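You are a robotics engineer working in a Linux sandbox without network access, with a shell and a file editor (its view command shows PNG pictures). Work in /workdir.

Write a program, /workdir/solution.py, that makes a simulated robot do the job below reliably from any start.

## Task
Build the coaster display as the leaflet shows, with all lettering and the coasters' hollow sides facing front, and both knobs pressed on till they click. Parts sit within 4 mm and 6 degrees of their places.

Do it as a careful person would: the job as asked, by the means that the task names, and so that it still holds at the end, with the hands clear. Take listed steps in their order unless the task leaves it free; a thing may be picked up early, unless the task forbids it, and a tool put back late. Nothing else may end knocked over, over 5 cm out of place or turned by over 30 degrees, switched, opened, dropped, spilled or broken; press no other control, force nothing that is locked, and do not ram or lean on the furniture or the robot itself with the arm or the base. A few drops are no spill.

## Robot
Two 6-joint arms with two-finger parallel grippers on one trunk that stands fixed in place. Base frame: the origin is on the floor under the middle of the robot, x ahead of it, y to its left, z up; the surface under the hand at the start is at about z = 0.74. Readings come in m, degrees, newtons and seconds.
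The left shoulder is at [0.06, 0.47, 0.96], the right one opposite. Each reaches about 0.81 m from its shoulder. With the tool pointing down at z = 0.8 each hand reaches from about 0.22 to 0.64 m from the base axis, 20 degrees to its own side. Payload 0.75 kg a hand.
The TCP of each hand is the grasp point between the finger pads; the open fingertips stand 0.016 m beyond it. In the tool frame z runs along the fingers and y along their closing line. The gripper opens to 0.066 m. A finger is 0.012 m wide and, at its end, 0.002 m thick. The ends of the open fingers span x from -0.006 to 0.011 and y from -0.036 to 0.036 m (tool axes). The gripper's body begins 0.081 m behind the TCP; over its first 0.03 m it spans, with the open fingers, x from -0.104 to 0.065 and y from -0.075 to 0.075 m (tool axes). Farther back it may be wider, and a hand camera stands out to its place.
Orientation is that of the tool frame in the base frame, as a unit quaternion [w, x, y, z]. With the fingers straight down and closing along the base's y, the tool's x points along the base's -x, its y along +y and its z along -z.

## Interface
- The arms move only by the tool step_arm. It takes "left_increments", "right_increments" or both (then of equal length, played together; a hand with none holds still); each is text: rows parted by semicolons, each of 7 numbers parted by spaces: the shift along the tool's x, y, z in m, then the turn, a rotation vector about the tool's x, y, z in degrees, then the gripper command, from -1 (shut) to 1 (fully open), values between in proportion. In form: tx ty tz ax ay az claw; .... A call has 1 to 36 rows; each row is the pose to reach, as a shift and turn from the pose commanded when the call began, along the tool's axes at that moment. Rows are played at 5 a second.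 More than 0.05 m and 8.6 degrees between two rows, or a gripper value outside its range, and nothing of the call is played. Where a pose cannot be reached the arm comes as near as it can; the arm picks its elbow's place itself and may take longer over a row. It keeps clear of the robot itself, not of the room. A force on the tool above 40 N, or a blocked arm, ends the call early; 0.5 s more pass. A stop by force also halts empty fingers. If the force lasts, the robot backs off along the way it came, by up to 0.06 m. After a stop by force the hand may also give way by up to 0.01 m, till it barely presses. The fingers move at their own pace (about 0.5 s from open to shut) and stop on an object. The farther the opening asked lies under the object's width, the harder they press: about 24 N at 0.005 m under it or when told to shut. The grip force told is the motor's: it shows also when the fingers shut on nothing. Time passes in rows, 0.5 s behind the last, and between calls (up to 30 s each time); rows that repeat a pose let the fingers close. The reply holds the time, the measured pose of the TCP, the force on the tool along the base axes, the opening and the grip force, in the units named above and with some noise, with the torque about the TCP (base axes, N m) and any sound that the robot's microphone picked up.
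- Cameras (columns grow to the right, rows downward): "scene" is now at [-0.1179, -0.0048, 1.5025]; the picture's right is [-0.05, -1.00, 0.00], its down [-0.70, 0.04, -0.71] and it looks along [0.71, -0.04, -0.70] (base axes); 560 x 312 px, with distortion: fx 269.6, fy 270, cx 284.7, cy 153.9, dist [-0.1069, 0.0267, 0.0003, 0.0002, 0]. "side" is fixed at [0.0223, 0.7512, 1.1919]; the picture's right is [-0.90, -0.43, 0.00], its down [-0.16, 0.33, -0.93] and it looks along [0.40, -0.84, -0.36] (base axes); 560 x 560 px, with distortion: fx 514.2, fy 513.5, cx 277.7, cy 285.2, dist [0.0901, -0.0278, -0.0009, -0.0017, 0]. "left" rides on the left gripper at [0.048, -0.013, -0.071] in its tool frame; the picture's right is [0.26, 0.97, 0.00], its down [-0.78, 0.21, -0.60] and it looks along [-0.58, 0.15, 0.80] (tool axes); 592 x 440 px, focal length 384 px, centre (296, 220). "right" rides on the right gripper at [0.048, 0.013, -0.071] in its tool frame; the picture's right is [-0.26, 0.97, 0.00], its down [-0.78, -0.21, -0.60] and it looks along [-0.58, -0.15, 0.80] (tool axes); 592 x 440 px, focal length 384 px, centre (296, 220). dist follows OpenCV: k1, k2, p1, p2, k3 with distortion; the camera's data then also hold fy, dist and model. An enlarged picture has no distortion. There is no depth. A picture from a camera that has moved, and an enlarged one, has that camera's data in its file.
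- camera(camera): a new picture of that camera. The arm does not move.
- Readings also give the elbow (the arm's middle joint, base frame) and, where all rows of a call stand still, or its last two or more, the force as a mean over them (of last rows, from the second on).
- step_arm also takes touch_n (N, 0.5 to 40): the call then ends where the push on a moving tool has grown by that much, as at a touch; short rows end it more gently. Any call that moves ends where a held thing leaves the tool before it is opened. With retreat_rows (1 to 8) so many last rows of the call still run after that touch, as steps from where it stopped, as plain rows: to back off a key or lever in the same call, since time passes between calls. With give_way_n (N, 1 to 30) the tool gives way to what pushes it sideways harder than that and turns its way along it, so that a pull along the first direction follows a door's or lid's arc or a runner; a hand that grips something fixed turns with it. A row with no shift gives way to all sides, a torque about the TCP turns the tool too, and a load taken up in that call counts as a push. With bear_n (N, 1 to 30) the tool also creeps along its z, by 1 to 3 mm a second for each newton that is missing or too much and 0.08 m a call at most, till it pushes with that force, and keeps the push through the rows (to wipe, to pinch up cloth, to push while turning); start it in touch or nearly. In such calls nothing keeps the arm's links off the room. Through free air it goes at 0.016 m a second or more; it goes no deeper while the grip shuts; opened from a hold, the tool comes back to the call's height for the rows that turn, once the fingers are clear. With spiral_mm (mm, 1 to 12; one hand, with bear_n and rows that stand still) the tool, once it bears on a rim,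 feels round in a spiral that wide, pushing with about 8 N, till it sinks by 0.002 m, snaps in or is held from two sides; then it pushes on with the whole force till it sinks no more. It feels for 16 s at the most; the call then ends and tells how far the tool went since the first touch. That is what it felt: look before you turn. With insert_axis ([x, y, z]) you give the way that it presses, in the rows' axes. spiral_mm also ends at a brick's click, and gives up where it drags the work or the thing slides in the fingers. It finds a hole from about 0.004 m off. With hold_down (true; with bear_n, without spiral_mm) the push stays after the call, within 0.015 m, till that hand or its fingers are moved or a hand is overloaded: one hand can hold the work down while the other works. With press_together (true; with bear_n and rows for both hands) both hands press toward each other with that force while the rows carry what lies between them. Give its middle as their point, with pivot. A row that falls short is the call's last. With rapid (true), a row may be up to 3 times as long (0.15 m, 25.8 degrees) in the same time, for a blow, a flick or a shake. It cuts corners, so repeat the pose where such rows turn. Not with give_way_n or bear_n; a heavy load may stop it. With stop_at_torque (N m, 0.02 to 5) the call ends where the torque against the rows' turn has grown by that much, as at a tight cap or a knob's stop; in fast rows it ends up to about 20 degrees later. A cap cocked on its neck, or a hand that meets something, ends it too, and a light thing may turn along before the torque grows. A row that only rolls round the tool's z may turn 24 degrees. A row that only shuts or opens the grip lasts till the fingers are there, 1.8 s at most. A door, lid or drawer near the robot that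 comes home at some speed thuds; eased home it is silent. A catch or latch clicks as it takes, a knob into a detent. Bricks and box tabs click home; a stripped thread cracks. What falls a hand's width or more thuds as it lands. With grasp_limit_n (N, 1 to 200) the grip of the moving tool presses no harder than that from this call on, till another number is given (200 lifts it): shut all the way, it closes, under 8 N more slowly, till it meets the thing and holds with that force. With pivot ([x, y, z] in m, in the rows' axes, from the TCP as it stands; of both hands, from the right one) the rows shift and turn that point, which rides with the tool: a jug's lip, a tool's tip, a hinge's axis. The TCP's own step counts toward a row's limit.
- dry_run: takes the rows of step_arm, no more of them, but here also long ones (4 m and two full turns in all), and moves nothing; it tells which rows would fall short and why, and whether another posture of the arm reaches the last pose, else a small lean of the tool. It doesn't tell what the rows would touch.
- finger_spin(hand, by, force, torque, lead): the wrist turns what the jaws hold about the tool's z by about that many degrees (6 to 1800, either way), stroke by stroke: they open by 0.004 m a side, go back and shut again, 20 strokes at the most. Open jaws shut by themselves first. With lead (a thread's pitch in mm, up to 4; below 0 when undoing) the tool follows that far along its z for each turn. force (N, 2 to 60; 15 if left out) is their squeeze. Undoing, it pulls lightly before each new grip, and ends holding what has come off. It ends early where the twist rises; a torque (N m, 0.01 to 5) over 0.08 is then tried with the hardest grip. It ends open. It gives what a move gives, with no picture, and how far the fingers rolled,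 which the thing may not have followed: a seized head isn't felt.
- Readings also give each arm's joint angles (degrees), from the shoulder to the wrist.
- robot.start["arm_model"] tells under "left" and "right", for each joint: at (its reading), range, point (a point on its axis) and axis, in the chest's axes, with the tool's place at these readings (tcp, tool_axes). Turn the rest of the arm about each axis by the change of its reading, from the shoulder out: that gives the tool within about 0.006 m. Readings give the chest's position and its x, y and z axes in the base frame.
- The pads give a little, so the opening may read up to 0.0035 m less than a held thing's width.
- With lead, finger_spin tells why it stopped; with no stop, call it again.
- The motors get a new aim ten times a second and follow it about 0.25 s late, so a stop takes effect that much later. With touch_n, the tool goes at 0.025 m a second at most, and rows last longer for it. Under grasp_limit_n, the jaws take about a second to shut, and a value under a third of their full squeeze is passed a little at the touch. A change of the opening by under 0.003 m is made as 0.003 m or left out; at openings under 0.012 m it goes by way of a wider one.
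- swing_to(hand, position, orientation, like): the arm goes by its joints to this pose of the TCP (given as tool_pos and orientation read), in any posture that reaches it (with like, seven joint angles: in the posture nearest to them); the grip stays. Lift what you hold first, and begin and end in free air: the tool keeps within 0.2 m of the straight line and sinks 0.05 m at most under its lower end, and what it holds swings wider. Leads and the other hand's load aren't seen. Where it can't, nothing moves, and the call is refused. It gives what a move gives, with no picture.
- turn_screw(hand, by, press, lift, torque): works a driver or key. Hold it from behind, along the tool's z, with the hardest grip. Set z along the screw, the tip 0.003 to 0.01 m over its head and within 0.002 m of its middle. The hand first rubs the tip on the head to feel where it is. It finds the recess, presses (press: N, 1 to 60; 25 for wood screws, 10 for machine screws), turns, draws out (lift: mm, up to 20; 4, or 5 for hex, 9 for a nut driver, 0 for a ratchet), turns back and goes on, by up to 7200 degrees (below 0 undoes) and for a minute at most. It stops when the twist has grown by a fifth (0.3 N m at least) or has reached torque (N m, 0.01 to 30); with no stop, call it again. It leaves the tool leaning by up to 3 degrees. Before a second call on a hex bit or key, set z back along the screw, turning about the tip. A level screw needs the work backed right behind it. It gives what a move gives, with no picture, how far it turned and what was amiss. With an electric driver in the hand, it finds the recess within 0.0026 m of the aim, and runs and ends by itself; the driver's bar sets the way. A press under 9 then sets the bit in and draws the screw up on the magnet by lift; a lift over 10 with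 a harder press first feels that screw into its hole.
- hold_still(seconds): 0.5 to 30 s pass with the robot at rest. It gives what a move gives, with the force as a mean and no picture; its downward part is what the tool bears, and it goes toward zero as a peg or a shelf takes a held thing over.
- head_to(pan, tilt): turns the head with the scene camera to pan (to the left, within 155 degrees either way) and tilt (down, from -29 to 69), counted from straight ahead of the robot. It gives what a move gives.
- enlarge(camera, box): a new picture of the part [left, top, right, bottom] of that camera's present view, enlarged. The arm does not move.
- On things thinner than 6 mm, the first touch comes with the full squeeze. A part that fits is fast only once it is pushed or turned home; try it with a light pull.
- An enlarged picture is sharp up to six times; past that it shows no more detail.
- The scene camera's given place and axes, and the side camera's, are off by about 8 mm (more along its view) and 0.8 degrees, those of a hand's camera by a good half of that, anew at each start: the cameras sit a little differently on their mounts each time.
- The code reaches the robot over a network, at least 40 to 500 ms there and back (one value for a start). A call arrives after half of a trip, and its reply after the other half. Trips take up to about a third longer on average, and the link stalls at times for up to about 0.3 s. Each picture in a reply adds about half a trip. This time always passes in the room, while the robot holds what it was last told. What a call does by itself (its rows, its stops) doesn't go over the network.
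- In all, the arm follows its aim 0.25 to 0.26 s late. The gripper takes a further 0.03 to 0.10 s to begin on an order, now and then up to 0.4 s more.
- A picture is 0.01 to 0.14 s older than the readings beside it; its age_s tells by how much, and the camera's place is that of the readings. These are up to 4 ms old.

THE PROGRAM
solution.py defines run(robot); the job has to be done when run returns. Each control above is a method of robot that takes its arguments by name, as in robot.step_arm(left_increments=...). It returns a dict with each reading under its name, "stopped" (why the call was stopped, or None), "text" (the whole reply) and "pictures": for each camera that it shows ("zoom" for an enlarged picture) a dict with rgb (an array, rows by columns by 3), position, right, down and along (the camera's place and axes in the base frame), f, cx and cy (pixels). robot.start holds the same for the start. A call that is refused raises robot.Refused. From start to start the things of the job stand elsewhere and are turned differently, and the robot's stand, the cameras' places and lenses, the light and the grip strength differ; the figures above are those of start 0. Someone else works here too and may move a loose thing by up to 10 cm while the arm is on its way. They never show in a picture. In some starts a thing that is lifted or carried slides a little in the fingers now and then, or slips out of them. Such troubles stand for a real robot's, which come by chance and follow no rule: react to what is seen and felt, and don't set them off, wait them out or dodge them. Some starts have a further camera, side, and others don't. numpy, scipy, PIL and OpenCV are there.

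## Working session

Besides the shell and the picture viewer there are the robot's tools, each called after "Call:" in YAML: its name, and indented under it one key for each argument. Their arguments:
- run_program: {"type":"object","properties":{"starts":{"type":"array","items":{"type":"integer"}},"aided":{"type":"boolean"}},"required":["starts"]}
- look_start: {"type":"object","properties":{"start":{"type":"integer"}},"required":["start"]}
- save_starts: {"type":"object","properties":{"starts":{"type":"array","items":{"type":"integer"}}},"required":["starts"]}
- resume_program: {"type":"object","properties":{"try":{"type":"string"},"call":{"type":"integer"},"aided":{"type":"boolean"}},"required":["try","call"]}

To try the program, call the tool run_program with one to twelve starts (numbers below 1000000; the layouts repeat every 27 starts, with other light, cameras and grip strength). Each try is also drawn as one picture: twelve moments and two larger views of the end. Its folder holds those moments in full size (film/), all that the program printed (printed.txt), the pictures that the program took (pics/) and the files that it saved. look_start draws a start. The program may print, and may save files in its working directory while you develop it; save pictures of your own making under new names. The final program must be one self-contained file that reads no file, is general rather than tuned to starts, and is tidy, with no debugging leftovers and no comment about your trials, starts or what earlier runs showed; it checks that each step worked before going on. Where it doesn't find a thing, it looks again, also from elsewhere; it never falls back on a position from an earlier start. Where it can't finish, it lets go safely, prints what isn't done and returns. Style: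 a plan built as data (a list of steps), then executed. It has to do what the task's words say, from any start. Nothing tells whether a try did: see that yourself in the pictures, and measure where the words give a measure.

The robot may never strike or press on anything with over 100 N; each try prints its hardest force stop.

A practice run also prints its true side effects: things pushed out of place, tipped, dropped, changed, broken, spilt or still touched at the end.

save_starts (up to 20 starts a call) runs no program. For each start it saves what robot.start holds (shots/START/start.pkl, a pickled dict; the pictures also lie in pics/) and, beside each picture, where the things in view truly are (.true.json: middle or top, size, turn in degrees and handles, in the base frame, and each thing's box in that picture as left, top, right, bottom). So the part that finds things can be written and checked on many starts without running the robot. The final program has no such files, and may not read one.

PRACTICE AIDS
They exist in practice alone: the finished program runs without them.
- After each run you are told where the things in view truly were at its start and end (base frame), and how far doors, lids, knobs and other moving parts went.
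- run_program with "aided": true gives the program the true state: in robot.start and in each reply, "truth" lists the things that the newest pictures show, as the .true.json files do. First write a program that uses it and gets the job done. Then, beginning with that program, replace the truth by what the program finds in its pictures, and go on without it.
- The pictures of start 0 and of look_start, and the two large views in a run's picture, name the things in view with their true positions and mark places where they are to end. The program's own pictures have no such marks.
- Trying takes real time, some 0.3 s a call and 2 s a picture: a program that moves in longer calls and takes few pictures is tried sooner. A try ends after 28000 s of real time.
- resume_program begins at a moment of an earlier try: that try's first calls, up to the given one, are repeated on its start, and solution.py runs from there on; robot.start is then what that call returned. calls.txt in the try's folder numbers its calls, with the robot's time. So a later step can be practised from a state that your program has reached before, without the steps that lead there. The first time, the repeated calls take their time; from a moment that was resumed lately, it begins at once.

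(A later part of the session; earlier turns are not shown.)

```bash
cd /workdir; ls; wc -l src/*.py; cat dev/build.sh; cat dev/t4.py; cat dev/t3.py | head -60
```

```text
dev
pics
runs
shots
solution.py
src
start0
   217 src/10_geometry.py
   151 src/20_kit.py
   306 src/30_vision.py
   315 src/40_arm.py
   359 src/50_bench.py
   159 src/60_paths.py
   144 src/70_choice.py
   321 src/80_skills.py
   246 src/90_plan.py
  2218 total
#!/bin/bash
cd /workdir
cat src/*.py > solution.py
for f in "$@"; do cat dev/$f.py >> solution.py; done
python -m py_compile solution.py && wc -l solution.py; rm -rf __pycache__
# own test drops: lets a part fall once, to exercise the recovery
def inject(robot):
    rng = np.random.default_rng(int(abs(robot.start['left_tool_pos'][1]) * 1e4)); old_put, old_find = put, Bench.find
    todo = {n: 1 for n in DROPS(rng)}
    def my_put(bench, arm, place):
        part = arm.held
        if part.name not in todo or (part.kind in ('post', 'knob') and place.base.kind not in ('plinth', 'post')): return old_put(bench, arm, place)
        mode = todo.pop(part.name)
        goal = arm.solve(Lowering(bench, arm, place, 0 * X).above(place.sink + HOVER + 12 * MM))
        way = paced([[arm.q, *Space(bench, arm).route(goal)]], 0.024)[0]
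        k = int(min(len(way) - 1, rng.integers(0, 11))); rows = way[:k + 3] - sag(way[:k + 3])
        rows = np.vstack([np.linspace(arm.aim, rows[0], 3)[1:], rows, rows[-1]])
        text = arm.rows(rows).split('; ')
        text = [t if i < k + 2 else t.rsplit(' ', 1)[0] + ' %.3f' % (2 * (arm.kind.width + 12) / 66 - 1) for i, t in enumerate(text)]
        bench.machine.call('step_arm', **{arm.side + '_increments': '; '.join(text)})
        bench.machine.grip([arm], 0)
        raise Failed('TEST drop of %s %d/%d' % (part.name, k, len(way)))
    def my_find(self, part, views, point):
        N[0] += 1; key = key_of(part); truth = self.machine.robot.truth or []
        a = self.arms[int(point[1] < 0)]
        pickle.dump(dict(state=state_of(self), name=part.name, views=[dict(rgb=v.rgb, f=v.focal, cx=v.centre[0] + .5, cy=v.centre[1] + .5, T=v.T, white=v.white) for v in views], point=point,
            places=[p and (p.base.name, p.seat, p.sink) for p in (part.origin, part.target)], truth=truth, qs=[inverse(inv(a.T) @ v.T @ inv(a.mount)) - a.zero for v in views[:-1]]), open('find%02d.pkl' % N[0], 'wb'))
        r = old_find(self, part, views, point)
        print('   truth', N[0], truth_error(self, truth, [part.name]), [(t['centre'], t['yaw'], t['tilt']) for t in truth if key in t['name']])
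        sheet('find%02d.jpg' % N[0], [overlay(v, [part], self.scene(), 1) for v in views], 3)
        return r
    N = [0]; globals()['put'] = my_put; Bench.find = my_find
DROPS = lambda rng: ['post %d' % rng.integers(1, 3), 'black tile', 'white tile', *[c + ' coaster' for c in rng.choice(COLOURS, 2, replace=False)], 'knob 2', 'knob 1']
TRIES = 3
def execute(bench):
    left = []
    for number, (action, *names) in enumerate(PLAN):
        if action is mount and bench[names[0]].kind != "knob": names = farthest_first(bench, names)
        for done in range(max(1, len(names))):
            if not attempt(bench, action, *names[done:done + 1]):
                left.append((action, *names[done:done + 1])); print('Trouble: GAVE UP', names[done:done + 1])
                if len(left) > 2 or action is not mount or 'post' in names[0]: return left
    return left
def hunt(bench, part):
    for point in (part.middle, *bench.on_board([0], (220,))):
        if bench.find(part, views_of(bench, point, part.shape.paints[0]), point): return
    raise Failed(f"the {part.name} is nowhere to be seen")
_run = run
def run(robot):
    inject(robot)
    _run(robot)
def run(robot):
    import traceback
    R = Recorder(robot); trace(); b = Bench(Machine(R))
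    out = open('log.txt', 'w'); real = print
    def log(*a):
        if str(a[0]).startswith('Trouble'): a = (*a, len(R.log))
        real(*a, file=out); out.flush()
        if not str(a[0]).startswith(' '): LINES.append(' '.join(map(str, a)))
    globals()['print'] = log; LINES = []; t0 = time.process_time()
    try: u = execute(b); print('UNDONE %s %s' % (u[0][0].__name__, u[0][1:]) if u else 'BUILT')
    except Exception as e: print(' ', traceback.format_exc()); print('CRASH', repr(e))
    print(' cpu', time.process_time() - t0)
    R.save(); real(*[l[:90] for l in LINES[:-1][:400] if l.startswith(('Trouble', 'back'))], LINES[-1], sep=' | '); dump(b)
```

```bash
cd /workdir; cat src/10_geometry.py src/20_kit.py
```

```text
"""Builds the coaster display with two soft arms, a head camera and two hand cameras.

The program keeps a model of the bench: each thing is a few convex solids with a
pose.  Poses are found, and kept up to date, by fitting the solids' outlines to
the pictures.  The same fit calibrates the head camera and the arms.  Grasps and
paths are chosen in the model.  PLAN, at the end of the file, lists the steps.
"""
import itertools
from contextlib import suppress
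from dataclasses import dataclass, replace

import cv2
import numpy as np
from scipy.ndimage import gaussian_filter1d, map_coordinates
from scipy.optimize import least_squares
from scipy.spatial import ConvexHull
from scipy.spatial.transform import Rotation

MM = 0.001
DEG = np.pi / 180
X, Y, Z = np.eye(3)
inv = np.linalg.inv


class Failed(Exception):
    """A step, or one try at it, did not work."""


# ---------------------------------------------------------------------------
# Poses and solids
# ---------------------------------------------------------------------------

def norm(v, **options):
    return np.linalg.norm(v, axis=-1, **options)


def unit(v):
    return v / (norm(v, keepdims=True) + 1e-12)


def pose(shift=(0, 0, 0), turn=(0, 0, 0)):
    """4x4 poses from shifts and rotation vectors, which may be arrays of them."""
    shift, turn = np.broadcast_arrays(np.array(shift, float), np.array(turn, float))
    T = np.zeros(shift.shape[:-1] + (4, 4))
    matrices = Rotation.from_rotvec(turn.reshape(-1, 3).copy()).as_matrix()
    T[..., :3, :3] = matrices.reshape(shift.shape + (3,))
    T[..., :3, 3] = shift
    T[..., 3, 3] = 1
    return T


def at(x=0.0, y=0.0, z=0.0, yaw=0.0):
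    """An upright pose, from millimetres and degrees."""
    return pose(np.array([x, y, z]) * MM, Z * yaw * DEG)


def twist(T):
    """The shift and the rotation vector of poses, as six numbers each."""
    turn = Rotation.from_matrix(T[..., :3, :3].reshape(-1, 3, 3)).as_rotvec()
    return np.concatenate([T[..., :3, 3], turn.reshape(T.shape[:-2] + (3,))], -1)


def untwist(t):
    return pose(t[..., :3], t[..., 3:])


def carry(T, points):
    """Points moved by a pose, or by each of several poses."""
    return points @ np.swapaxes(T[..., :3, :3], -1, -2) + T[..., None, :3, 3]


def shifted(T, by):
    return pose(by) @ T


def between(A, B, shares):
    """Poses on the straight way from A to B."""
    return A @ untwist(np.multiply.outer(shares, twist(inv(A) @ B)))


def heading(T):
    return np.arctan2(T[1, 0] - T[0, 1], T[0, 0] + T[1, 1])


def grid(*axes):
    return np.array(list(itertools.product(*axes)), float)


def random_turns(random, count):
    return Rotation.from_quat(random.normal(size=(count, 4))).as_rotvec()


def span(limit, step):
    """Values from -limit to limit, zero among them."""
    count = int(limit / step + 1e-6)
    return np.arange(-count, count + 1) * step


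def block(xs, ys, zs, bevel=0.0):
    """Corners of a box with bevelled edges; all solids are given in millimetres."""
    corners = grid(xs, ys, zs)
    inward = np.sign(corners.mean(0) - corners) * bevel
    return np.unique(np.vstack([corners + inward * (1 - axis) for axis in (X, Y, Z)]), axis=0)


def ring(radius, z, x=0.0, y=0.0, sides=20):
    angle = np.arange(sides) * 2 * np.pi / sides
    radius = radius * 3 / (2 + np.cos(np.pi / sides))
    return np.column_stack([x + radius * np.cos(angle), y + radius * np.sin(angle), 0 * angle + z])


def lathe(profile, **options):
    return np.vstack([ring(radius, z, **options) for radius, z in profile])


def patch(x, y, depth, width, z):
    corners = np.array([[-1, -1, 0], [1, -1, 0], [1, 1, 0], [-1, 1, 0]])
    return corners * [depth / 2, width / 2, 0] + [x, y, z]


class Shape:
    """Convex solids and flat marks on them, each with the name of its paint."""

    def __init__(self, solids, marks=()):
        self.solids, self.marks = ([points * MM for _, points in some] for some in (solids, marks))
        self.paints = [paint for paint, _ in solids]
        self.points, self.hulls, edges = np.vstack(self.solids), [], []
        for paint, points in solids:
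            points = points * MM
            hull = ConvexHull(points)
            middle = (points.min(0) + points.max(0)) / 2
            planes = np.unique(hull.equations.round(6), axis=0)
            self.hulls.append((planes, middle, norm(points - middle).max()))
            normals = hull.equations[:, :3]
            for face, corners in enumerate(hull.simplices):
                for corner, other in enumerate(hull.neighbors[face]):
                    if paint and other > face and normals[face] @ normals[other] < 0.99999:
                        a, b = points[np.delete(corners, corner)]
                        edges.append((a, b, normals[face], normals[other],
                                      unit(normals[face] + normals[other]), paint, False))
        for paint, points in marks:
            normal = unit(np.cross(points[1] - points[0], points[2] - points[1]))
            for a, b in zip(points * MM, np.roll(points, -1, 0) * MM):
                edges.append((a, b, normal, normal, unit(np.cross(b - a, normal)), paint, True))
        if edges:
            self.a, self.b, self.face, self.other, self.out, self.paint, self.mark = map(
                np.array, zip(*edges))
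        self.middle = (self.points.min(0) + self.points.max(0)) / 2
        self.radius = norm(self.points - self.middle).max()


@dataclass(eq=False)
class Body:
    """A thing in the model."""
    shape: Shape
    T: np.ndarray
    name: str = ""
    kind: str = ""
    base: object = None         # the body that it rests on; none while it is held or lost
    origin: object = None       # the place that it was last taken from
    target: object = None       # the place that it was last brought to

    @property
    def upright(self):
        return self.T[2, 2] > 0.9

    @property
    def middle(self):
        return carry(self.T, self.shape.middle[None])[0]

    @property
    def points(self):
        return carry(self.T, self.shape.points)


@dataclass
class Place:
    """A pose on a base, and how deep (m) a part goes in to get there."""
    base: Body
    seat: np.ndarray
    sink: float = 0.0

    @property
    def T(self):
        return self.base.T @ self.seat


def hidden(eye, points, bodies):
    """Which of the points the bodies hide from the eye."""
    covered = np.zeros(len(points), bool)
    for body in bodies:
        back = inv(body.T)
        origin = carry(back, eye[None])[0]
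        rays = carry(back, points) - origin
        lengths = (rays * rays).sum(1)
        for planes, middle, radius in body.shape.hulls:
            nearest = origin + np.clip(rays @ (middle - origin) / lengths, 0, 1)[:, None] * rays
            near = np.flatnonzero((norm(nearest - middle) < radius) & ~covered)
            if len(near):
                slope = rays[near] @ planes[:, :3].T + 1e-15
                cut = -(planes[:, :3] @ origin + planes[:, 3] + 0.4 * MM) / slope
                enter = np.where(slope < 0, cut, 0).max(1, initial=0)
                covered[near] = enter < np.where(slope > 0, cut, 1).min(1, initial=1)
    return covered


def clearance(points, radii, bodies, enough=0.04):
    """Least gap between the bodies and each row of balls (points: rows x balls x 3)."""
    gap = np.full(points.shape[:2], enough)
    for body in bodies:
        rows, balls = np.nonzero(norm(points - body.middle) < body.shape.radius + radii + enough)
        if len(rows):
            local = carry(inv(body.T), points[rows, balls])
            for planes, _, _ in body.shape.hulls:
                distance = (local @ planes[:, :3].T + planes[:, 3]).max(1) - radii[balls]
                gap[rows, balls] = np.minimum(gap[rows, balls], distance)
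    return gap.min(1)


# ---------------------------------------------------------------------------
# The kit.  Each part's x axis points away from its front, its z axis up.
# ---------------------------------------------------------------------------

TABLE_TOP = 0.740
BOARD_THICKNESS, BOARD_REACH = 9, 170
COLOURS = ("purple", "blue", "green", "yellow", "orange", "red")
SIDES = {"left": 1, "right": -1}


def coaster_shape(colour):
    disc = lathe([(49, -5), (50, -3.8), (50, 3.8), (49, 5)], sides=40)
    return Shape([(colour, disc[:, [2, 0, 1]])])


def tile_shape(colour):
    return Shape([(colour, block((-3, 3), (-25, 25), (0, 42), 0.8))])


BOARD = Shape(
    [(None, block((-170, 170), (-400, 400), (-BOARD_THICKNESS, 0))),
     ("wood", block((-150, 150), (-375.5, -255), (0, 17), 0.8)),
     ("wood", block((95, 135), (245, 365), (0, 17), 0.8)),
     ("wood", block((-145, -45), (269.5, 340.5), (0, 17), 0.8))],
    [("grey", patch(0, 0, 339, 799, 0))])
PLINTH = Shape(
    [("stone", block((-65, 65), (-200, 200), (-32, 0), 0.8))]
    + [("brass", lathe([(4, 0), (4, 12), (2, 14)], x=38, y=y, sides=12)) for y in (53, -53)],
    [("hole", ring(10.8, 0, 38, y)) for y in (180, -180)]
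    + [("hole", patch(-11, y, 15.7, 84, 0)) for y in (106, 0, -106)]
    + [("hole", patch(-47, y, 11.8, 56, 0)) for y in (53, -53)])
RISER = Shape([("wood", block((-20, 20), (-160, 160), (0, 45), 0.9))])
SIGN = Shape([("teal", block((-10, 10), (-194, 194), (0, 40), 0.8))])
POST = Shape([("wood", lathe([(7.9, 0), (7.9, 154)])),
              ("brass", lathe([(3.9, 154), (3.9, 202), (2, 204)], sides=12))])
KNOB = Shape([("pink", lathe([(7.6, 0), (12.2, 5.3), (12.5, 16.2), (11, 21.1), (8.2, 24.6), (3.6, 27)]))])

PLINTH_HEIGHT, FOOT_HEIGHT = 42, 10
FEET = 42           # the plinth's feet bear that far before and behind its middle
COASTER_RACK = [at(-135 + 54 * n, -304.5 if n % 2 else -320.3, 50.6) for n in range(6)]
TILE_RACK = [at(x, 305, 4) for x in (-65, -125)]
POST_STAND = [at(115, y, 0.5) for y in (270, 340)]

# Where the leaflet puts each part, seen from the middle of the plinth's top.
SEATS = {
    "riser": at(38, 0, 0),
    "post 1": at(38, -180, -22),
    "post 2": at(38, 180, -22),
    "black tile": at(-47, 53, -12),
    "white tile": at(-47, -53, -12),
    "purple coaster": at(38, 106, 77),
    "blue coaster": at(38, 0, 77),
    "green coaster": at(38, -106, 77),
    "yellow coaster": at(-11, 106, 32),
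    "orange coaster": at(-11, 0, 32),
    "red coaster": at(-11, -106, 32),
    "sign": at(38, 0, 132),
    "knob 1": at(38, -180, 172),
    "knob 2": at(38, 180, 172),
}

FINGERS_DOWN = pose(turn=np.pi * unit(X + Y))


def grasps(points, tilts):
    """Tool poses on a part that close along its x, tilted about it, either way round."""
    return np.array([at(*point) @ pose(turn=X * tilt * DEG) @ FINGERS_DOWN @ at(yaw=roll)
                     for point in points for tilt in tilts for roll in (0, 180)])


def spins(axis, step):
    return pose(turn=np.outer(np.arange(0, 360, step) * DEG, axis))


@dataclass
class Kind:
    """How parts of one kind are handled; lengths in millimetres."""
    width: float            # between the fingers
    grasps: np.ndarray
    turns: np.ndarray       # the turns that leave the part looking the same
    sink: float             # how far it goes down from first touch to its seat
    slack: float = 9        # between each open finger and the part
    axis: np.ndarray = 0.0  # about which it is round
    ahead: float = 0.0      # how far in front of its place it goes in best
    lying: float = 0.0      # by how much less deep it is gripped when it lies
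    shallow: float = 0.0    # the cost of each millimetre by which a grasp is higher than the first

    @property
    def holds(self):
        return self.turns[None] @ self.grasps[:, None]

    @property
    def gap(self):
        return (self.width + 2 * self.slack) * MM


# A coaster is held by its rim on one side and by its back on the other, so it leans in the pads.
COASTER_GRASPS = at(z=41) @ pose(turn=-Y * 4 * DEG) @ grasps([(0, 0, 0)], [0])
POST_GRASPS = np.vstack([grasps([(0, 0, 140)], range(30, 101, 10)),
                         grasps([(0, 0, 100), (0, 0, 120)], range(60, 101, 10))])
KINDS = {
    "riser": Kind(40, grasps([(0, 0, 38), (0, 0, 49)], span(35, 5)), spins(Z, 180), 14, 5, shallow=0.1),
    "sign": Kind(20, grasps([(0, 0, 34), (0, 0, 44)], span(35, 5)), spins(Z, 360), 50, 5, shallow=0.1),
    "post": Kind(16, POST_GRASPS, spins(Z, 10), 22, axis=Z, lying=11),
    "tile": Kind(6, grasps([(0, 0, 42)], span(45, 5)), spins(Z, 360), 12),
    "coaster": Kind(10, COASTER_GRASPS, spins(X, 5), 18, 7, axis=X, ahead=1.3),
    "knob": Kind(25, grasps([(0, 0, 14)], range(0, 51, 10)) @ at(z=-8), spins(Z, 15), 10, axis=Z),
}
# The face of a part that tells it from the others: its normal, the points that its lettering
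# or its holes make lighter and darker (mm), and the least ratio of their brightness.
SLOT_SPAN = np.add.outer([-106, 0, 106], span(34, 1)).ravel()
PRICE, MARGIN = (grid([-3], span(18, 1), heights) for heights in ((24, 26, 28, 30), (16, 17, 37, 38)))
MARKED_FACES = {
    "sign": (-X, grid([-10], span(100, 1), range(14, 27, 2)), grid([-10], span(100, 1), (4, 5, 35, 36)), 1.45),
    "riser": (Z, grid((-15, -13, 13, 15), SLOT_SPAN, [45]), grid(span(4, 2), SLOT_SPAN, [45]), 1.25),
    "black tile": (-X, PRICE, MARGIN, 1.3),
    "white tile": (-X, MARGIN, PRICE, 1.08),
    "knob": (-Z, ring(6.5, 0), ring(1.5, 0), 1.3),
}
# The plinth is held by a pin, or by the wall between a coaster slot and its front.
HANDLES = [
    Kind(8, at(z=9) @ grasps([(0, 0, 0)], range(0, 61, 10)) @ at(z=-12),
         np.vstack([at(38, y) @ spins(Z, 10) for y in (53, -53)]), 0),
    Kind(48, grasps([(-41, y, 8) for y in (120, -120)], span(45, 5)), spins(Z, 360), 0, 3),
]


BARS = ("riser", "sign")


def shared_grasp(bar, roll=0.0):
    """How a bar is held beside its middle, with room for a second hand; roll picks the face."""
    frame = pose(bar.shape.middle, Y * roll)
    holds = np.vstack([grasps([(0, 24 * side, 13)], np.array([-15, -25, -35]) * side) for side in (1, -1)])
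    return Kind(np.ptp(carry(inv(frame), bar.shape.points)[:, 0]) / MM, frame @ holds, spins(Z, 360), 0, 7)


def fallen_grasp(part):
    """How a part that has fallen over is picked up, so that the other hand can take it over."""
    roll = np.round(np.arctan2(part.T[2, 0], part.T[2, 2]) / (90 * DEG)) * 90 * DEG
    if part.kind in BARS:
        return shared_grasp(part, roll)
    if part.kind == "tile":
        edges = at(z=-3, yaw=90) @ grasps([(0, 0, 0)], span(30, 10)) @ at(z=-17)
        return Kind(50, pose(Z * 16 * MM, Y * roll) @ edges, spins(Z, 360), 0, 7)
    if part.kind == "post":
        shaft = grasps(np.outer((100, 70, 40, 15), Z), range(40, 141, 10)) @ at(z=-11)
        return replace(KINDS["post"], grasps=shaft)
    raise Failed(f"the {part.name} has fallen over and cannot be gripped")
```

```bash
cd /workdir; cat src/30_vision.py
```

```text
# ---------------------------------------------------------------------------
# Vision: outlines of the solids, fitted to pictures
# ---------------------------------------------------------------------------

# Paint: its hue and how far that strays (degrees), then the ranges of its saturation,
# of its brightness, and of its brightness against that of its surroundings.
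ANY = (0.0, 9.0)
PAINTS = {
    "purple": (275, 22, (0.22, 1.0), (0.15, 9), ANY),
    "blue": (220, 18, (0.30, 1.0), (0.15, 9), ANY),
    "green": (132, 20, (0.22, 1.0), (0.25, 9), ANY),
    "yellow": (53, 10, (0.22, 1.0), (0.30, 9), ANY),
    "orange": (24, 7, (0.42, 1.0), (0.30, 9), ANY),
    "red": (358, 9, (0.28, 1.0), (0.20, 9), ANY),
    "pink": (342, 16, (0.15, 0.55), (0.35, 9), ANY),
    "teal": (170, 18, (0.30, 1.0), (0.08, 0.7), ANY),
    "wood": (33, 9, (0.25, 0.80), (0.20, 9), ANY),
    "brass": (43, 10, (0.45, 1.0), (0.15, 9), ANY),
    "grey": (0, 180, (0.0, 0.22), (0.28, 0.8), (0, 1.05)),
    "stone": (0, 180, (0.0, 0.55), (0.55, 9), (0.98, 9)),
    "white": (0, 180, (0.0, 0.16), (0.60, 9), (1.0, 9)),
    "black": (0, 180, (0.0, 0.40), (0.0, 0.45), (0, 0.88)),
    "hole": (0, 180, (0.0, 1.0), (0.0, 0.55), (0, 0.75)),
}


def within(value, low, high, soft):
    return np.clip(1 + np.minimum(value - low, high - value) / soft, 0, 1)


def white_of(rgb):
    """The colour of white in a picture that shows mostly table, board and walls."""
    pixels = cv2.blur(rgb.astype("f4"), (5, 5))[::3, ::3].reshape(-1, 3) + 1
    level = pixels.mean(1)
    bright = pixels[level > np.percentile(level, 55)]
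    return np.median(bright / bright.mean(1, keepdims=True), 0) * np.percentile(level, 80)


def paint_maps(image, around):
    """For each paint, how much each pixel looks like it, from 0 to 255; surroundings are so many px wide."""
    hue, saturation, value = cv2.split(cv2.cvtColor(cv2.GaussianBlur(image, (0, 0), 0.8), cv2.COLOR_RGB2HSV))
    tones = saturation, value, value / (cv2.blur(value, (around, around)) + 0.01)
    maps = {}
    for paint, (middle, stray, *ranges) in PAINTS.items():
        like = 255 * within(180 - abs(abs(hue - middle) - 180), -stray, stray, stray * 0.7)
        for tone, limits in zip(tones, ranges):
            like *= within(tone, *limits, 0.1)
        maps[paint] = like.astype(np.uint8)
    return maps


def stated_pose(picture):
    u, _, v = np.linalg.svd(np.column_stack([picture[k] for k in ("right", "down", "along")]))
    T = pose(picture["position"])
    T[:3, :3] = u @ v
    return T


class View:
    """An undistorted picture and the pose T of its camera."""

    def __init__(self, picture, T, white, around=31):
        self.T, self.rgb, self.white = T, picture["rgb"], white
        self.focal = picture["f"]
        self.centre = np.array([picture["cx"], picture["cy"]]) - 0.5
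        self.size = np.array(self.rgb.shape[1::-1])
        self.maps, self.blind = paint_maps((self.rgb / white).astype("f4"), around), {}
        self.q = self.covariance = None

    def colours(self, pixels):
        return read_at(self.rgb, pixels) / self.white

    def likeness(self, paint, pixels):
        """How much a table of places looks like the paint, from 0 to 1."""
        return read_at(self.maps[paint], pixels) / np.float32(255)

    def project(self, points):
        local = (points - self.T[:3, 3]) @ self.T[:3, :3]
        depth = np.maximum(local[..., 2], 1e-3)
        return self.focal * local[..., :2] / depth[..., None] + self.centre, depth

    def shows(self, points):
        pixels, depth = self.project(points)
        return (depth > 0.02) & (pixels > 3).all(-1) & (pixels < self.size - 4).all(-1)

    def sees(self, points, paint, scene):
        """Which points are in the picture, neither hidden nor where it is blind to the paint."""
        seen = self.shows(points)
        seen[seen] = ~hidden(self.T[:3, 3], points[seen], scene)
        if paint in self.blind:
            columns, rows = self.project(points[seen])[0].round().astype(int).T
            seen[seen] = self.blind[paint][rows, columns] == 0
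        return seen

    def blot(self, paint, points):
        """Makes the view blind to a paint within the outline of some points, where it would mislead."""
        outline = cv2.convexHull(self.project(points)[0].round().astype(np.int32))
        blind = self.blind.setdefault(paint, np.zeros_like(self.maps[paint]))
        cv2.fillConvexPoly(blind, outline, 1)
        cv2.polylines(blind, [outline], True, 1, 5)
        self.maps[paint][blind > 0] = 0


def read_at(image, pixels):
    """Values at a table of pixel places; zero outside the picture."""
    return cv2.remap(image, pixels.astype("f4"), None, cv2.INTER_LINEAR)


class Outline:
    """Points along those edges of a body that a view should show."""

    def __init__(self, view, body, scene=(), gap=5):
        self.view, self.body = view, body
        shape, eye = body.shape, view.T[:3, 3]
        sight = carry(inv(body.T), eye[None]) - (shape.a + shape.b) / 2
        facing, other = ((unit(sight) * face).sum(1) for face in (shape.face, shape.other))
        edges = np.flatnonzero(((facing > 0) != (other > 0)) | (shape.mark & (facing > 0.2)))
        along = (shape.b - shape.a)[edges]
        length = norm(np.cross(along, unit(sight[edges]))) / np.maximum(norm(sight[edges]), 0.1)
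        ends = np.cumsum(np.minimum(length * view.focal / gap, 200))
        marks = np.arange(0.5, ends[-1])
        index = np.searchsorted(ends, marks)
        starts = np.r_[0, ends[:-1]][index]
        share = (marks - starts) / (ends[index] - starts)
        points = shape.a[edges[index]] + share[:, None] * along[index]
        seen = view.sees(carry(body.T, points), shape.paints[0], {body, *scene})
        self.points, index = points[seen], index[seen]
        self.paint = shape.paint[edges[index]]
        pixels = self.pixels(body.T)
        tangent = self.pixels(body.T, unit(along[index]) * 1e-4) - pixels
        outward = self.pixels(body.T, shape.out[edges[index]] * 1e-4) - pixels
        normal = unit(tangent[:, ::-1] * [1, -1])
        self.normals = normal * np.sign((normal * outward).sum(1, keepdims=True))

    def __len__(self):
        return len(self.points)

    def pixels(self, T, offset=0.0):
        return self.view.project(carry(T, self.points + offset))[0]

    def likeness(self, pixels):
        """How like its own paint each point is, at a table of places (rows x points)."""
        values = np.zeros(pixels.shape[:2], "f4")
        for paint in set(self.paint):
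            mine = self.paint == paint
            values[:, mine] = self.view.likeness(paint, pixels[:, mine])
        return values

    def contrast(self, poses, width):
        """For each pose of the body, the sum of paint inside less paint outside the outline."""
        sums = []
        for first in range(0, len(poses), 2000):
            pixels = self.pixels(poses[first:first + 2000])
            inside = self.likeness(pixels - width * self.normals)
            sums.append((inside * (1 - 0.8 * self.likeness(pixels + width * self.normals))).sum(1))
        return np.concatenate(sums)

    def edges(self, reach):
        """Offset (px) of the likeliest edge along each normal, and a weight for it."""
        view, normals = self.view, self.normals
        steps = span(reach + 5, 0.5)
        pixels = self.pixels(self.body.T) + steps[:, None, None] * normals
        colours = sum(view.colours(pixels + side * normals[:, ::-1] * [1, -1])
                      for side in (-1.2, 0, 1.2)) / 3
        slope = norm(gaussian_filter1d(colours, 1.6, axis=0, order=1))
        paint = self.likeness(pixels)
        inside = np.maximum(np.roll(paint, 4, 0), np.roll(paint, 7, 0))
        outside = np.minimum(np.roll(paint, -4, 0), np.roll(paint, -7, 0))
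        before, after = np.roll(slope, 1, 0), np.roll(slope, -1, 0)
        weight = ((slope > before) & (slope >= after)) * np.clip(slope / 0.03 - 0.2, 0, 1)
        weight *= inside * (1 - 0.8 * outside) * (abs(steps) <= reach)[:, None]
        nearness = np.exp(-(steps / reach) ** 2)[:, None]
        best = (weight * nearness * slope ** 0.3).argmax(0), np.arange(len(self))
        curve = np.minimum(before[best] - 2 * slope[best] + after[best], -1e-9)
        fine = np.clip(0.25 * (before[best] - after[best]) / curve, -0.5, 0.5)
        return steps[best[0]] + fine, weight[best]

    def gradient(self):
        """The points in the world, and how a shift of each moves it along its normal (px/m)."""
        world = carry(self.body.T, self.points)
        local = carry(inv(self.view.T), world)
        sideways = (self.normals * local[:, :2]).sum(1) / local[:, 2]
        gradient = np.column_stack([self.normals, -sideways]) * self.view.focal / local[:, 2:]
        return world, gradient @ self.view.T[:3, :3].T


def outlines(views, bodies, scene, gap=5):
    found = (Outline(view, body, scene, gap) for view in views for body in bodies)
    return [outline for outline in found if len(outline) >= 4]


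class Free:
    """An unknown motion that some views and bodies share, with its spread (mm, degrees)."""

    def __init__(self, members, frame, shift, turn):
        self.members, self.frame = list(members), frame.copy()
        self.spread = np.r_[np.ones(3) * shift * MM, np.ones(3) * turn * DEG] + 1e-7
        self.moved = np.zeros(6)

    def move(self, step):
        motion = self.frame @ untwist(step) @ inv(self.frame)
        for member in self.members:
            member.T = motion @ member.T
        self.moved += step

    def columns(self, world, gradient):
        axes = self.frame[:3, :3]
        return np.hstack([gradient @ axes, np.cross(world - self.frame[:3, 3], gradient) @ axes])


def fit(views, bodies, scene, frees, reach=8):
    """Moves the frees till the bodies' outlines lie on the edges in the views.

    Returns the covariance of the frees' motions.
    """
    prior = np.concatenate([free.spread for free in frees]) ** -2.0
    for turn, reach in enumerate(np.geomspace(reach, 2.5, 6)):
        if turn % 3 == 0:
            lines = outlines(views, bodies, scene)
        rows, offsets, weights = [np.zeros((0, len(prior)))], [[]], [[]]
        for line in lines:
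            world, gradient = line.gradient()
            offset, weight = line.edges(reach * max(1, np.median(norm(gradient)) * MM / 3))
            rows.append(np.hstack([
                free.columns(world, gradient)
                * ((line.body in free.members) - (line.view in free.members)) for free in frees]))
            noise = 0.5 ** 2 + (0.3 * MM * norm(gradient)) ** 2
            offsets.append(offset)
            weights.append(weight / noise * min(1, 30 / len(line)))
        J, offset, weight = np.vstack(rows), np.concatenate(offsets), np.concatenate(weights)
        pull = prior * np.concatenate([free.moved for free in frees])
        step = np.zeros(len(prior))
        for softness in (1.0, 0.5, 0.3, 0.3):
            trust = weight / (1 + ((offset - J @ step) / (softness * reach)) ** 2) ** 2
            information = J.T @ (J * trust[:, None]) + np.diag(prior)
            step = np.linalg.solve(information, J.T @ (trust * offset) - pull)
        for free, part in zip(frees, step.reshape(-1, 6)):
            free.move(part)
    return inv(information)


def matches(views, body, scene):
    """How many points of a body's visible outline lie on edges of its paint, and how many there are."""
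    good = count = 0
    for line in outlines(views, [body], scene, 3):
        slack = 1.0 + 0.7 * MM * norm(line.gradient()[1])
        offset, weight = line.edges(slack.max() + 1)
        good += (np.minimum(2 * weight, 1) * (abs(offset) < slack)).sum()
        count += len(line)
    return good, max(count, 8)


def agreement(views, body, scene):
    good, count = matches(views, body, scene)
    return good / count


def sweep(views, bodies, scene, motions, width=2.0):
    """The best of some motions (in the world) for bodies that move together, and its score."""
    lines = outlines(views, bodies, scene, 6)
    score = sum(line.contrast(motions @ line.body.T, width) for line in lines) + np.zeros(len(motions))
    return motions[score.argmax()], score.max() / max(8, sum(map(len, lines)))


def flat_motions(centre, reach, step, turn=0.0, turn_step=1.0):
    """Level shifts (mm) and turns (degrees) about a point."""
    table = grid(span(reach[0], step), span(reach[1], step), span(turn, turn_step))
    return pose(centre + table * [MM, MM, 0], table * Z * DEG) @ pose(-centre)


def surface_points(solid, random, count):
    """Points spread evenly over a convex solid, and the normals there."""
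    hull = ConvexHull(solid)
    corners = solid[hull.simplices]
    areas = norm(np.cross(corners[:, 1] - corners[:, 0], corners[:, 2] - corners[:, 0]))
    faces = np.searchsorted(np.cumsum(areas) / areas.sum(), (np.arange(count) + 0.5) / count)
    return np.einsum("nc,nca->na", random.dirichlet([1, 1, 1], count), corners[faces]), hull.equations[faces, :3]


def likely_poses(views, body, scene, point, count=12):
    """Poses near a point in which a body covers much of its paint, and little else, in all views."""
    step, shape, random = 4 * MM, body.shape, np.random.default_rng(3)
    axes = point[0] + span(0.22, step), point[1] + span(0.22, step), TABLE_TOP + np.arange(-0.02, 0.2, step)
    cells, size, volumes = grid(*axes), [len(axis) for axis in axes], []
    for view in views:
        like = view.likeness(shape.paints[0], view.project(cells)[0].reshape(size[0], -1, 2)).ravel()
        volumes.append((1.6 * like - 1) * view.sees(cells, shape.paints[0], set(scene) - {body}))

    def covering(poses, samples):
        points, normals = surface_points(shape.solids[0] - shape.middle, random, samples)
        places, total = np.moveaxis(carry(poses, points) - cells[0], -1, 0) / step, 0
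        for view, volume in zip(views, volumes):
            sight = np.einsum("...a,...ab->...b", unit(poses[..., :3, 3] - view.T[:3, 3]), poses[..., :3, :3])
            total += map_coordinates(volume.reshape(size), places, order=1, cval=-1) * abs(sight @ normals.T)
        return np.maximum(total, -0.2).mean(-1)

    middles = random.choice(cells[sum(volumes).argsort()[-int(20000 * shape.radius):]], 60000)
    poses = pose(middles, random_turns(random, 60000))
    poses = poses[covering(poses, 30).argsort()[-count:]]
    for width in np.geomspace(2, 0.3, 8):
        spread = np.outer(np.linspace(0, width, 200), np.repeat([0.1 * shape.radius, 6 * DEG], 3))
        trials = poses[:, None] @ untwist(random.normal(size=(count, 200, 6)) * spread)
        poses = trials[range(count), covering(trials, 200).argmax(1)]
    return poses @ pose(-shape.middle)
```

```bash
cd /workdir; cat src/40_arm.py
```

```text
# ---------------------------------------------------------------------------
# The arms
# ---------------------------------------------------------------------------

ELBOW_OFFSET, LINK, HAND_LENGTH = 0.0595, 0.3, 0.2
JOINT_STEPS = np.array([[0, 0, 0], [0, 0, 0], [ELBOW_OFFSET, 0, LINK],
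                        [0, 0, LINK], [0, 0, 0], [0, 0, HAND_LENGTH]])
JOINT_AXES = np.array([Z, Y, Y, Z, Y, Z])
JOINT_LOW = np.array([-100, -80, 24, -165, 12, -168]) * DEG
JOINT_HIGH = np.array([120, 66, 160, 165, 120, 168]) * DEG
JOINT_STIFFNESS = np.array([67, 250, 230, 63, 160, 31])                # N m per radian
MOST_LEAD = 6.8 * DEG                                                   # an arm that trails by more is blocked
FULL_OPENING = 0.066
LEVEL_JOINTS = np.array([1, 0, 0, 0, 0, 1], bool)
HOME = np.array([0, -31, 112, 0, 99, 0]) * DEG

FINGER = np.vstack([block((-4.5, 9.5), (-1, 3), (17, 17.5)), block((-22, 23), (3, 25), (-36, -35)),
                    block((-29, 29), (4, 28), (-58, -48)), block((-20, 20), (5, 28), (-75, -74))])
FINGERS = [Shape([(None, FINGER * [1, side, 1])]) for side in (1, -1)]
PALM = Shape([(None, block((-22, 32), (-78, 78), (-101, -76))),
              (None, block((-41, 20), (-31, 31), (-215, -98))),
              (None, block((-112, -39), (-24, 24), (-140, -94))),
              (None, block((30, 68), (-28, 28), (-98, -83)))])
FOREARM = Shape([(None, block((-36, 36), (-36, 36), (-330, 0)))])
# Balls (x, y, z, radius) that fill a finger and the rest of the hand.
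FINGER_BALLS = np.array([
    (x + side * (width - radius), y, z, radius) for side in (-1, 0, 1)
    for x, width, y, z, radius in [
        (2.5, 6, 1, 15, 1), (2.5, 7.5, 2.3, 10, 1.8), (2, 9.5, 3.7, 4, 2.8), (2, 12, 5.7, -4, 4.2),
        (1, 15, 8, -14, 6), (1, 19, 11, -26, 8), (0, 24, 14, -40, 10), (0, 28, 15, -54, 11),
        (0, 20, 16, -68, 11)]]) * MM
PALM_BALLS = np.array(
    [(x, y, -87, 14) for x in (-8, 18) for y in span(66, 16.5)]
    + [(-14, 0, -116, 34), (-88, 0, -117, 30), (-55, 0, -125, 22), (53, 8, -82, 16),
       (53, -8, -82, 16), (0, 0, -160, 34), (0, 0, -200, 34)]) * MM


def joint_frames(q):
    """Frames of the six joints seen from the shoulder; the last one is the tool's."""
    steps = pose(JOINT_STEPS, JOINT_AXES * q[..., None])
    for joint in range(1, 6):
        steps[..., joint, :, :] = steps[..., joint - 1, :, :] @ steps[..., joint, :, :]
    return steps


def forward(q):
    return joint_frames(q)[..., 5, :, :]


def inverse(T):
    """Joint angles for tool poses seen from the shoulder; the elbow's is 0 if out of reach."""
    x, y, z = np.moveaxis(T[..., :3, 3] - HAND_LENGTH * T[..., :3, 2], -1, 0)
    upper, crook = np.hypot(ELBOW_OFFSET, LINK), np.arctan2(ELBOW_OFFSET, LINK)
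    cosine = (x * x + y * y + z * z - upper ** 2 - LINK ** 2) / (2 * upper * LINK)
    bend = np.arccos(np.clip(cosine, -1, 1))
    yaw = np.arctan2(y, x)
    lift = (np.arctan2(np.hypot(x, y), z) - crook
            - np.arctan2(LINK * np.sin(bend), upper + LINK * np.cos(bend)))
    forearm = pose(turn=yaw[..., None] * Z) @ pose(turn=(lift + bend + crook)[..., None] * Y)
    W = inv(forearm) @ T
    return np.stack([yaw, lift, np.where(cosine > 1, 0, bend + crook),
                     np.arctan2(W[..., 1, 2], W[..., 0, 2]), np.arccos(np.clip(W[..., 2, 2], -1, 1)),
                     np.arctan2(W[..., 2, 1], -W[..., 2, 0])], -1)


def jacobian(q):
    frames = joint_frames(q)
    axes = np.einsum("jab,jb->ja", frames[:, :3, :3], JOINT_AXES)
    return np.hstack([np.cross(axes, frames[5, :3, 3] - frames[:, :3, 3]), axes]).T


def joint_room(q):
    """The angle by which the nearest joint is short of the end of its useful range."""
    return np.minimum(q - JOINT_LOW, JOINT_HIGH - q).min(-1)


def shoulder_load(q):
    """The arm's weight on the shoulder's lifting joint: about 1 when it is stretched out."""
    outward = joint_frames(q * [0, 1, 1, 1, 1, 1])[..., 0, 3]
    return (outward @ [0, 0, 1, 0, 1, 0.4])[..., None]


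def sag(q):
    """By how much the joints hang behind their aims, friction apart."""
    return ([0, 0, 0.55, 0, 0, 0] + shoulder_load(q) * [0, 1.27, 0, 0, 0, 0]) * DEG


def sticking(q):
    """By how much more an aim must lead before its joint moves."""
    return ([0.3, 0.27, 0.25, 0.13, 0.2, 0.3] + shoulder_load(q) * [0, 0.47, 0, 0, 0, 0]) * DEG


class Arm:
    """One arm: its readings, its calibration and what it holds."""

    def __init__(self, side, start):
        sign = SIDES[side]
        self.side = side
        self.signs = np.array([-sign, 1, 1, -sign, 1, -sign])
        self.shoulder = pose([0.06, 0.47 * sign, 0.96])
        self.held = self.kind = self.hold = self.in_hand = self.white = None
        self.read(start)
        self.stated_mount = (at(yaw=-14.87 * sign) @ pose([0.0497, 0, -0.071], -36.66 * DEG * Y)
                             @ at(yaw=90))
        self.set_errors(np.zeros(18))
        self.aim = self.q.copy()
        self.stuck, self.lead = np.zeros(6), -sag(self.q)
        self.gap = FULL_OPENING

    def read(self, reply):
        """Takes the readings; the tool's place refines the rounded joint angles."""
        q = np.delete(reply[self.side + "_joint angles"], 2) * DEG * self.signs
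        miss = reply[self.side + "_tool_pos"] - (self.shoulder @ forward(q))[:3, 3]
        J = jacobian(q)[:3]
        self.q = q + J.T @ np.linalg.solve(J @ J.T + 0.01 * np.eye(3), miss)
        self.opening = reply[self.side + "_opening"]
        self.force = np.array(reply[self.side + "_wrist_force"])

    def read_picture(self, picture):
        """Takes the joint angles from the stated place of the hand camera, which is fresher."""
        q = inverse(inv(self.shoulder) @ stated_pose(picture) @ inv(self.stated_mount))
        if abs(q - self.q).max() < 3 * DEG:
            self.q = q

    def set_errors(self, errors):
        """The joints' zero errors, then the shoulder's and the camera's misplacements."""
        self.errors, self.zero = errors, errors[:6]
        self.T = self.shoulder @ untwist(errors[6:12])
        self.mount = self.stated_mount @ untwist(errors[12:])

    @property
    def at_home(self):
        return abs(self.q - HOME).max() < 5 * DEG

    def tool(self, q=None):
        return self.T @ forward((self.q if q is None else q) + self.zero)

    def solve(self, T):
        return inverse(inv(self.T) @ T) - self.zero

    def clasp(self, part, kind, hold):
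        """Notes that the fingers have closed on a part."""
        self.held, self.kind, self.hold, self.in_hand = part, kind, hold, inv(self.tool()) @ part.T

    def square_held(self):
        """The pads centre and square a held part, so it can be off its hold only along them."""
        self.in_hand = untwist(twist(self.in_hand @ self.hold) * [1, 0, 1, 0, 1, 0]) @ inv(self.hold)

    def calibrate(self, views):
        """Fits the arm's errors to views of its camera, whose poses have been measured."""
        floor = np.diag(np.repeat([0.3 * MM, 0.06 * DEG], 3) ** 2)
        angles, cameras = np.array([view.q for view in views]), np.array([view.T for view in views])
        scales = inv(np.linalg.cholesky([view.covariance + floor for view in views]))
        spread = np.r_[np.full(6, 2 * DEG), np.repeat([12 * MM, DEG, 5 * MM, 0.5 * DEG], 3)]

        def misses(errors):
            self.set_errors(errors * spread)
            off = twist(inv(cameras) @ self.tool(angles) @ self.mount)
            return np.r_[np.einsum("nab,nb->na", scales, off).ravel(), errors]

        best = least_squares(misses, self.errors / spread, loss="soft_l1", f_scale=2, ftol=1e-4)
        self.set_errors(best.x * spread)

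    def bodies(self, q=None):
        """The hand and forearm as bodies that hide things and stand in the way."""
        frames = self.T @ joint_frames((self.q if q is None else q) + self.zero)
        fingers = [Body(shape, frames[5] @ pose(Y * side * self.opening / 2))
                   for shape, side in zip(FINGERS, (1, -1))]
        return fingers + [Body(PALM, frames[5]), Body(FOREARM, frames[3])]

    def balls(self, q, opening):
        """Centres and radii of balls that fill the hand and forearm, for rows of joint angles."""
        frames = self.T @ joint_frames(q + self.zero)
        finger = FINGER_BALLS + [0, opening / 2, 0, 0]
        hand = np.vstack([finger, finger * [1, -1, 1, 1], PALM_BALLS])
        forearm = np.outer(np.linspace(-0.3, -0.04, 7), Z)
        centres = np.hstack([carry(frames[:, 5], hand[:, :3]), carry(frames[:, 3], forearm)])
        return centres, np.r_[hand[:, 3], np.full(7, 38 * MM)]

    def yielding(self, force):
        """How far the aim must lead the joints for the tool to push with this force."""
        return jacobian(self.q)[:3].T @ (force @ self.T[:3, :3]) / JOINT_STIFFNESS

    def rows(self, aims):
        """The text of step_arm's rows for these joint aims, which become the last ones given."""
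        steps = twist(inv(forward(self.aim)) @ forward(aims)) / np.repeat([1, DEG], 3)
        for aim, band in zip(aims, sticking(aims)):
            self.stuck = np.clip(self.stuck + (aim - self.aim) / band, -1, 1)
            self.aim = aim.copy()
        claw = np.clip(2 * self.gap / FULL_OPENING - 1, -1, 1)
        return "; ".join(" ".join(f"{value:.6f}" for value in (*step, claw)) for step in steps)


def paced(paths, pace):
    """Cuts paths of joint angles, played together, into rows no longer than pace."""
    corners = np.arange(len(paths[0]))
    fine = np.linspace(0, corners[-1], 24 * corners[-1] + 1)

    def along(path, places):
        return np.column_stack([np.interp(places, corners, joint) for joint in np.transpose(path)])

    cost = 1e-9
    for path in paths:
        q = along(path, fine)
        steps = twist(inv(forward(q[:-1])) @ forward(q[1:]))
        turn = np.maximum(norm(steps[:, 3:]), abs(np.diff(q, axis=0)).max(1))
        cost = np.maximum(cost, np.maximum(norm(steps[:, :3]) / pace, turn / min(7 * DEG, 4 * pace)))
    total = np.r_[0, np.cumsum(cost)]
    places = np.interp(np.linspace(0, total[-1], int(total[-1]) + 2)[1:], total, fine)
    return [along(path, places) for path in paths]


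class Machine:
    """The link to the robot, and the arms' elementary moves."""

    def __init__(self, robot):
        self.robot = robot
        self.arms = [Arm(side, robot.start) for side in SIDES]
        self.clicked = False

    def call(self, control, **arguments):
        try:
            reply = getattr(self.robot, control)(**arguments)
        except self.robot.Refused as refusal:
            raise Failed(f"{control} was refused: {refusal}") from refusal
        if "left_tool_pos" in reply:
            for arm in self.arms:
                arm.read(reply)
        sounds = reply["text"].lower().partition("heard:")[2].split("\n")[0]
        self.clicked |= "snap" in sounds or "click" in sounds
        return reply

    def swing(self, arm, q):
        """Goes to joint angles by swing_to, after which the arm's aim is known exactly."""
        T = arm.shoulder @ forward(q)
        quaternion = np.roll(Rotation.from_matrix(T[:3, :3]).as_quat(), 1)
        self.call("swing_to", hand=arm.side, position=T[:3, 3].tolist(),
                  orientation=quaternion.tolist(), like=np.insert(q * arm.signs / DEG, 2, 0).tolist())
        arm.aim = q.copy()

    def play(self, ways, pace=0.04, rest=1):
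        """Leads each arm's aim through the joint angles given for it."""
        paths = paced([[arm.aim, *way] for arm, way in ways.items()], pace)
        paths = [np.vstack([path] + [path[-1]] * rest) for path in paths]
        for first in range(0, len(paths[0]), 36):
            self.send({arm: path[first:first + 36] for arm, path in zip(ways, paths)})

    def send(self, rows):
        reply = self.call("step_arm", **{arm.side + "_increments": arm.rows(aims) for arm, aims in rows.items()})
        if reply["stopped"]:
            for arm in rows:
                arm.aim = arm.q - sag(arm.q)
            raise Failed(f"the move was stopped: {reply['stopped']}")

    def grip(self, arms, gap):
        """Opens or shuts the fingers to a gap; 0 grips."""
        for arm in arms:
            arm.gap = gap
        self.play({arm: [arm.aim] for arm in arms}, rest=3)

    def steer(self, arm, way, pace):
        """Moves the joints along a way, with the aim leading by what friction and sag take."""
        way = np.array(way)
        if joint_room(way).min() < -6 * DEG or abs(np.diff([arm.q, *way], axis=0)).max() > 1:
            raise Failed(f"the {arm.side} arm cannot reach that far")
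        change = way[-1] - arm.q
        turning = (abs(change) > 0.08 * DEG) * (np.sign(change) - arm.stuck)
        self.play({arm: way + arm.aim - arm.q + turning * sticking(arm.q)}, pace)
        arm.lead = arm.aim - arm.q

    def glide(self, arm, T, pace=0.012):
        """Moves the tool straight to T."""
        count = 2 + int(norm((T - arm.tool())[:3, 3]) / 0.015)
        self.steer(arm, arm.solve(between(arm.tool(), T, np.arange(1, count + 1) / count)), pace)

    def lift(self, arm, height):
        """Raises the tool straight up, and makes sure that it has got there."""
        goal = shifted(arm.tool(), Z * height)
        for _ in range(3):
            self.glide(arm, goal, 0.005)
            if (goal - arm.tool())[2, 3] < 7 * MM:
                return
        raise Failed(f"the {arm.side} hand does not rise")

    def touch_down(self, arm):
        """Lowers the tool till it, or what it holds, rests on something."""
        goal = arm.tool()
        while goal[2, 3] > TABLE_TOP and arm.force[2] < 8 and (arm.tool() - goal)[2, 3] < 15 * MM:
            goal = shifted(goal, -Z * 5 * MM)
            self.play({arm: [arm.solve(goal) - sag(arm.q)]}, 0.005)

    def creep(self, arm, T, learning=0.2):
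        """Goes on a short way from a glide, precisely.

        The joints that bear weight keep their lead, which is learnt slowly, as they move in jerks.
        The others get a brief push and are then left at ease.
        """
        goal = arm.solve(T)
        end = goal + arm.lead * ~LEVEL_JOINTS
        wanted = abs(goal - arm.q) > 0.13 * sticking(goal) * [1, 1, 1, 1, 1, 4]
        pushed = end + 0.8 * sticking(goal) * np.sign(goal - arm.q) * wanted
        ramp = np.where(LEVEL_JOINTS, pushed, np.linspace(arm.aim, end, 4)[1:])
        self.send({arm: np.vstack([ramp, end])})
        arm.lead = arm.lead + learning * (goal - arm.q)

    def push(self, arm, T, forces, pace=0.006):
        """Aims at T and adds these forces, one after the other."""
        self.play({arm: [arm.solve(T) + arm.lead * ~LEVEL_JOINTS + arm.yielding(force)
                         for force in forces]}, pace)

    def relax(self, arms):
        """Takes the lead out of the aims, so that the hands push on nothing."""
        self.play({arm: [arm.q - sag(arm.q)] for arm in arms}, 0.005, rest=2)
```

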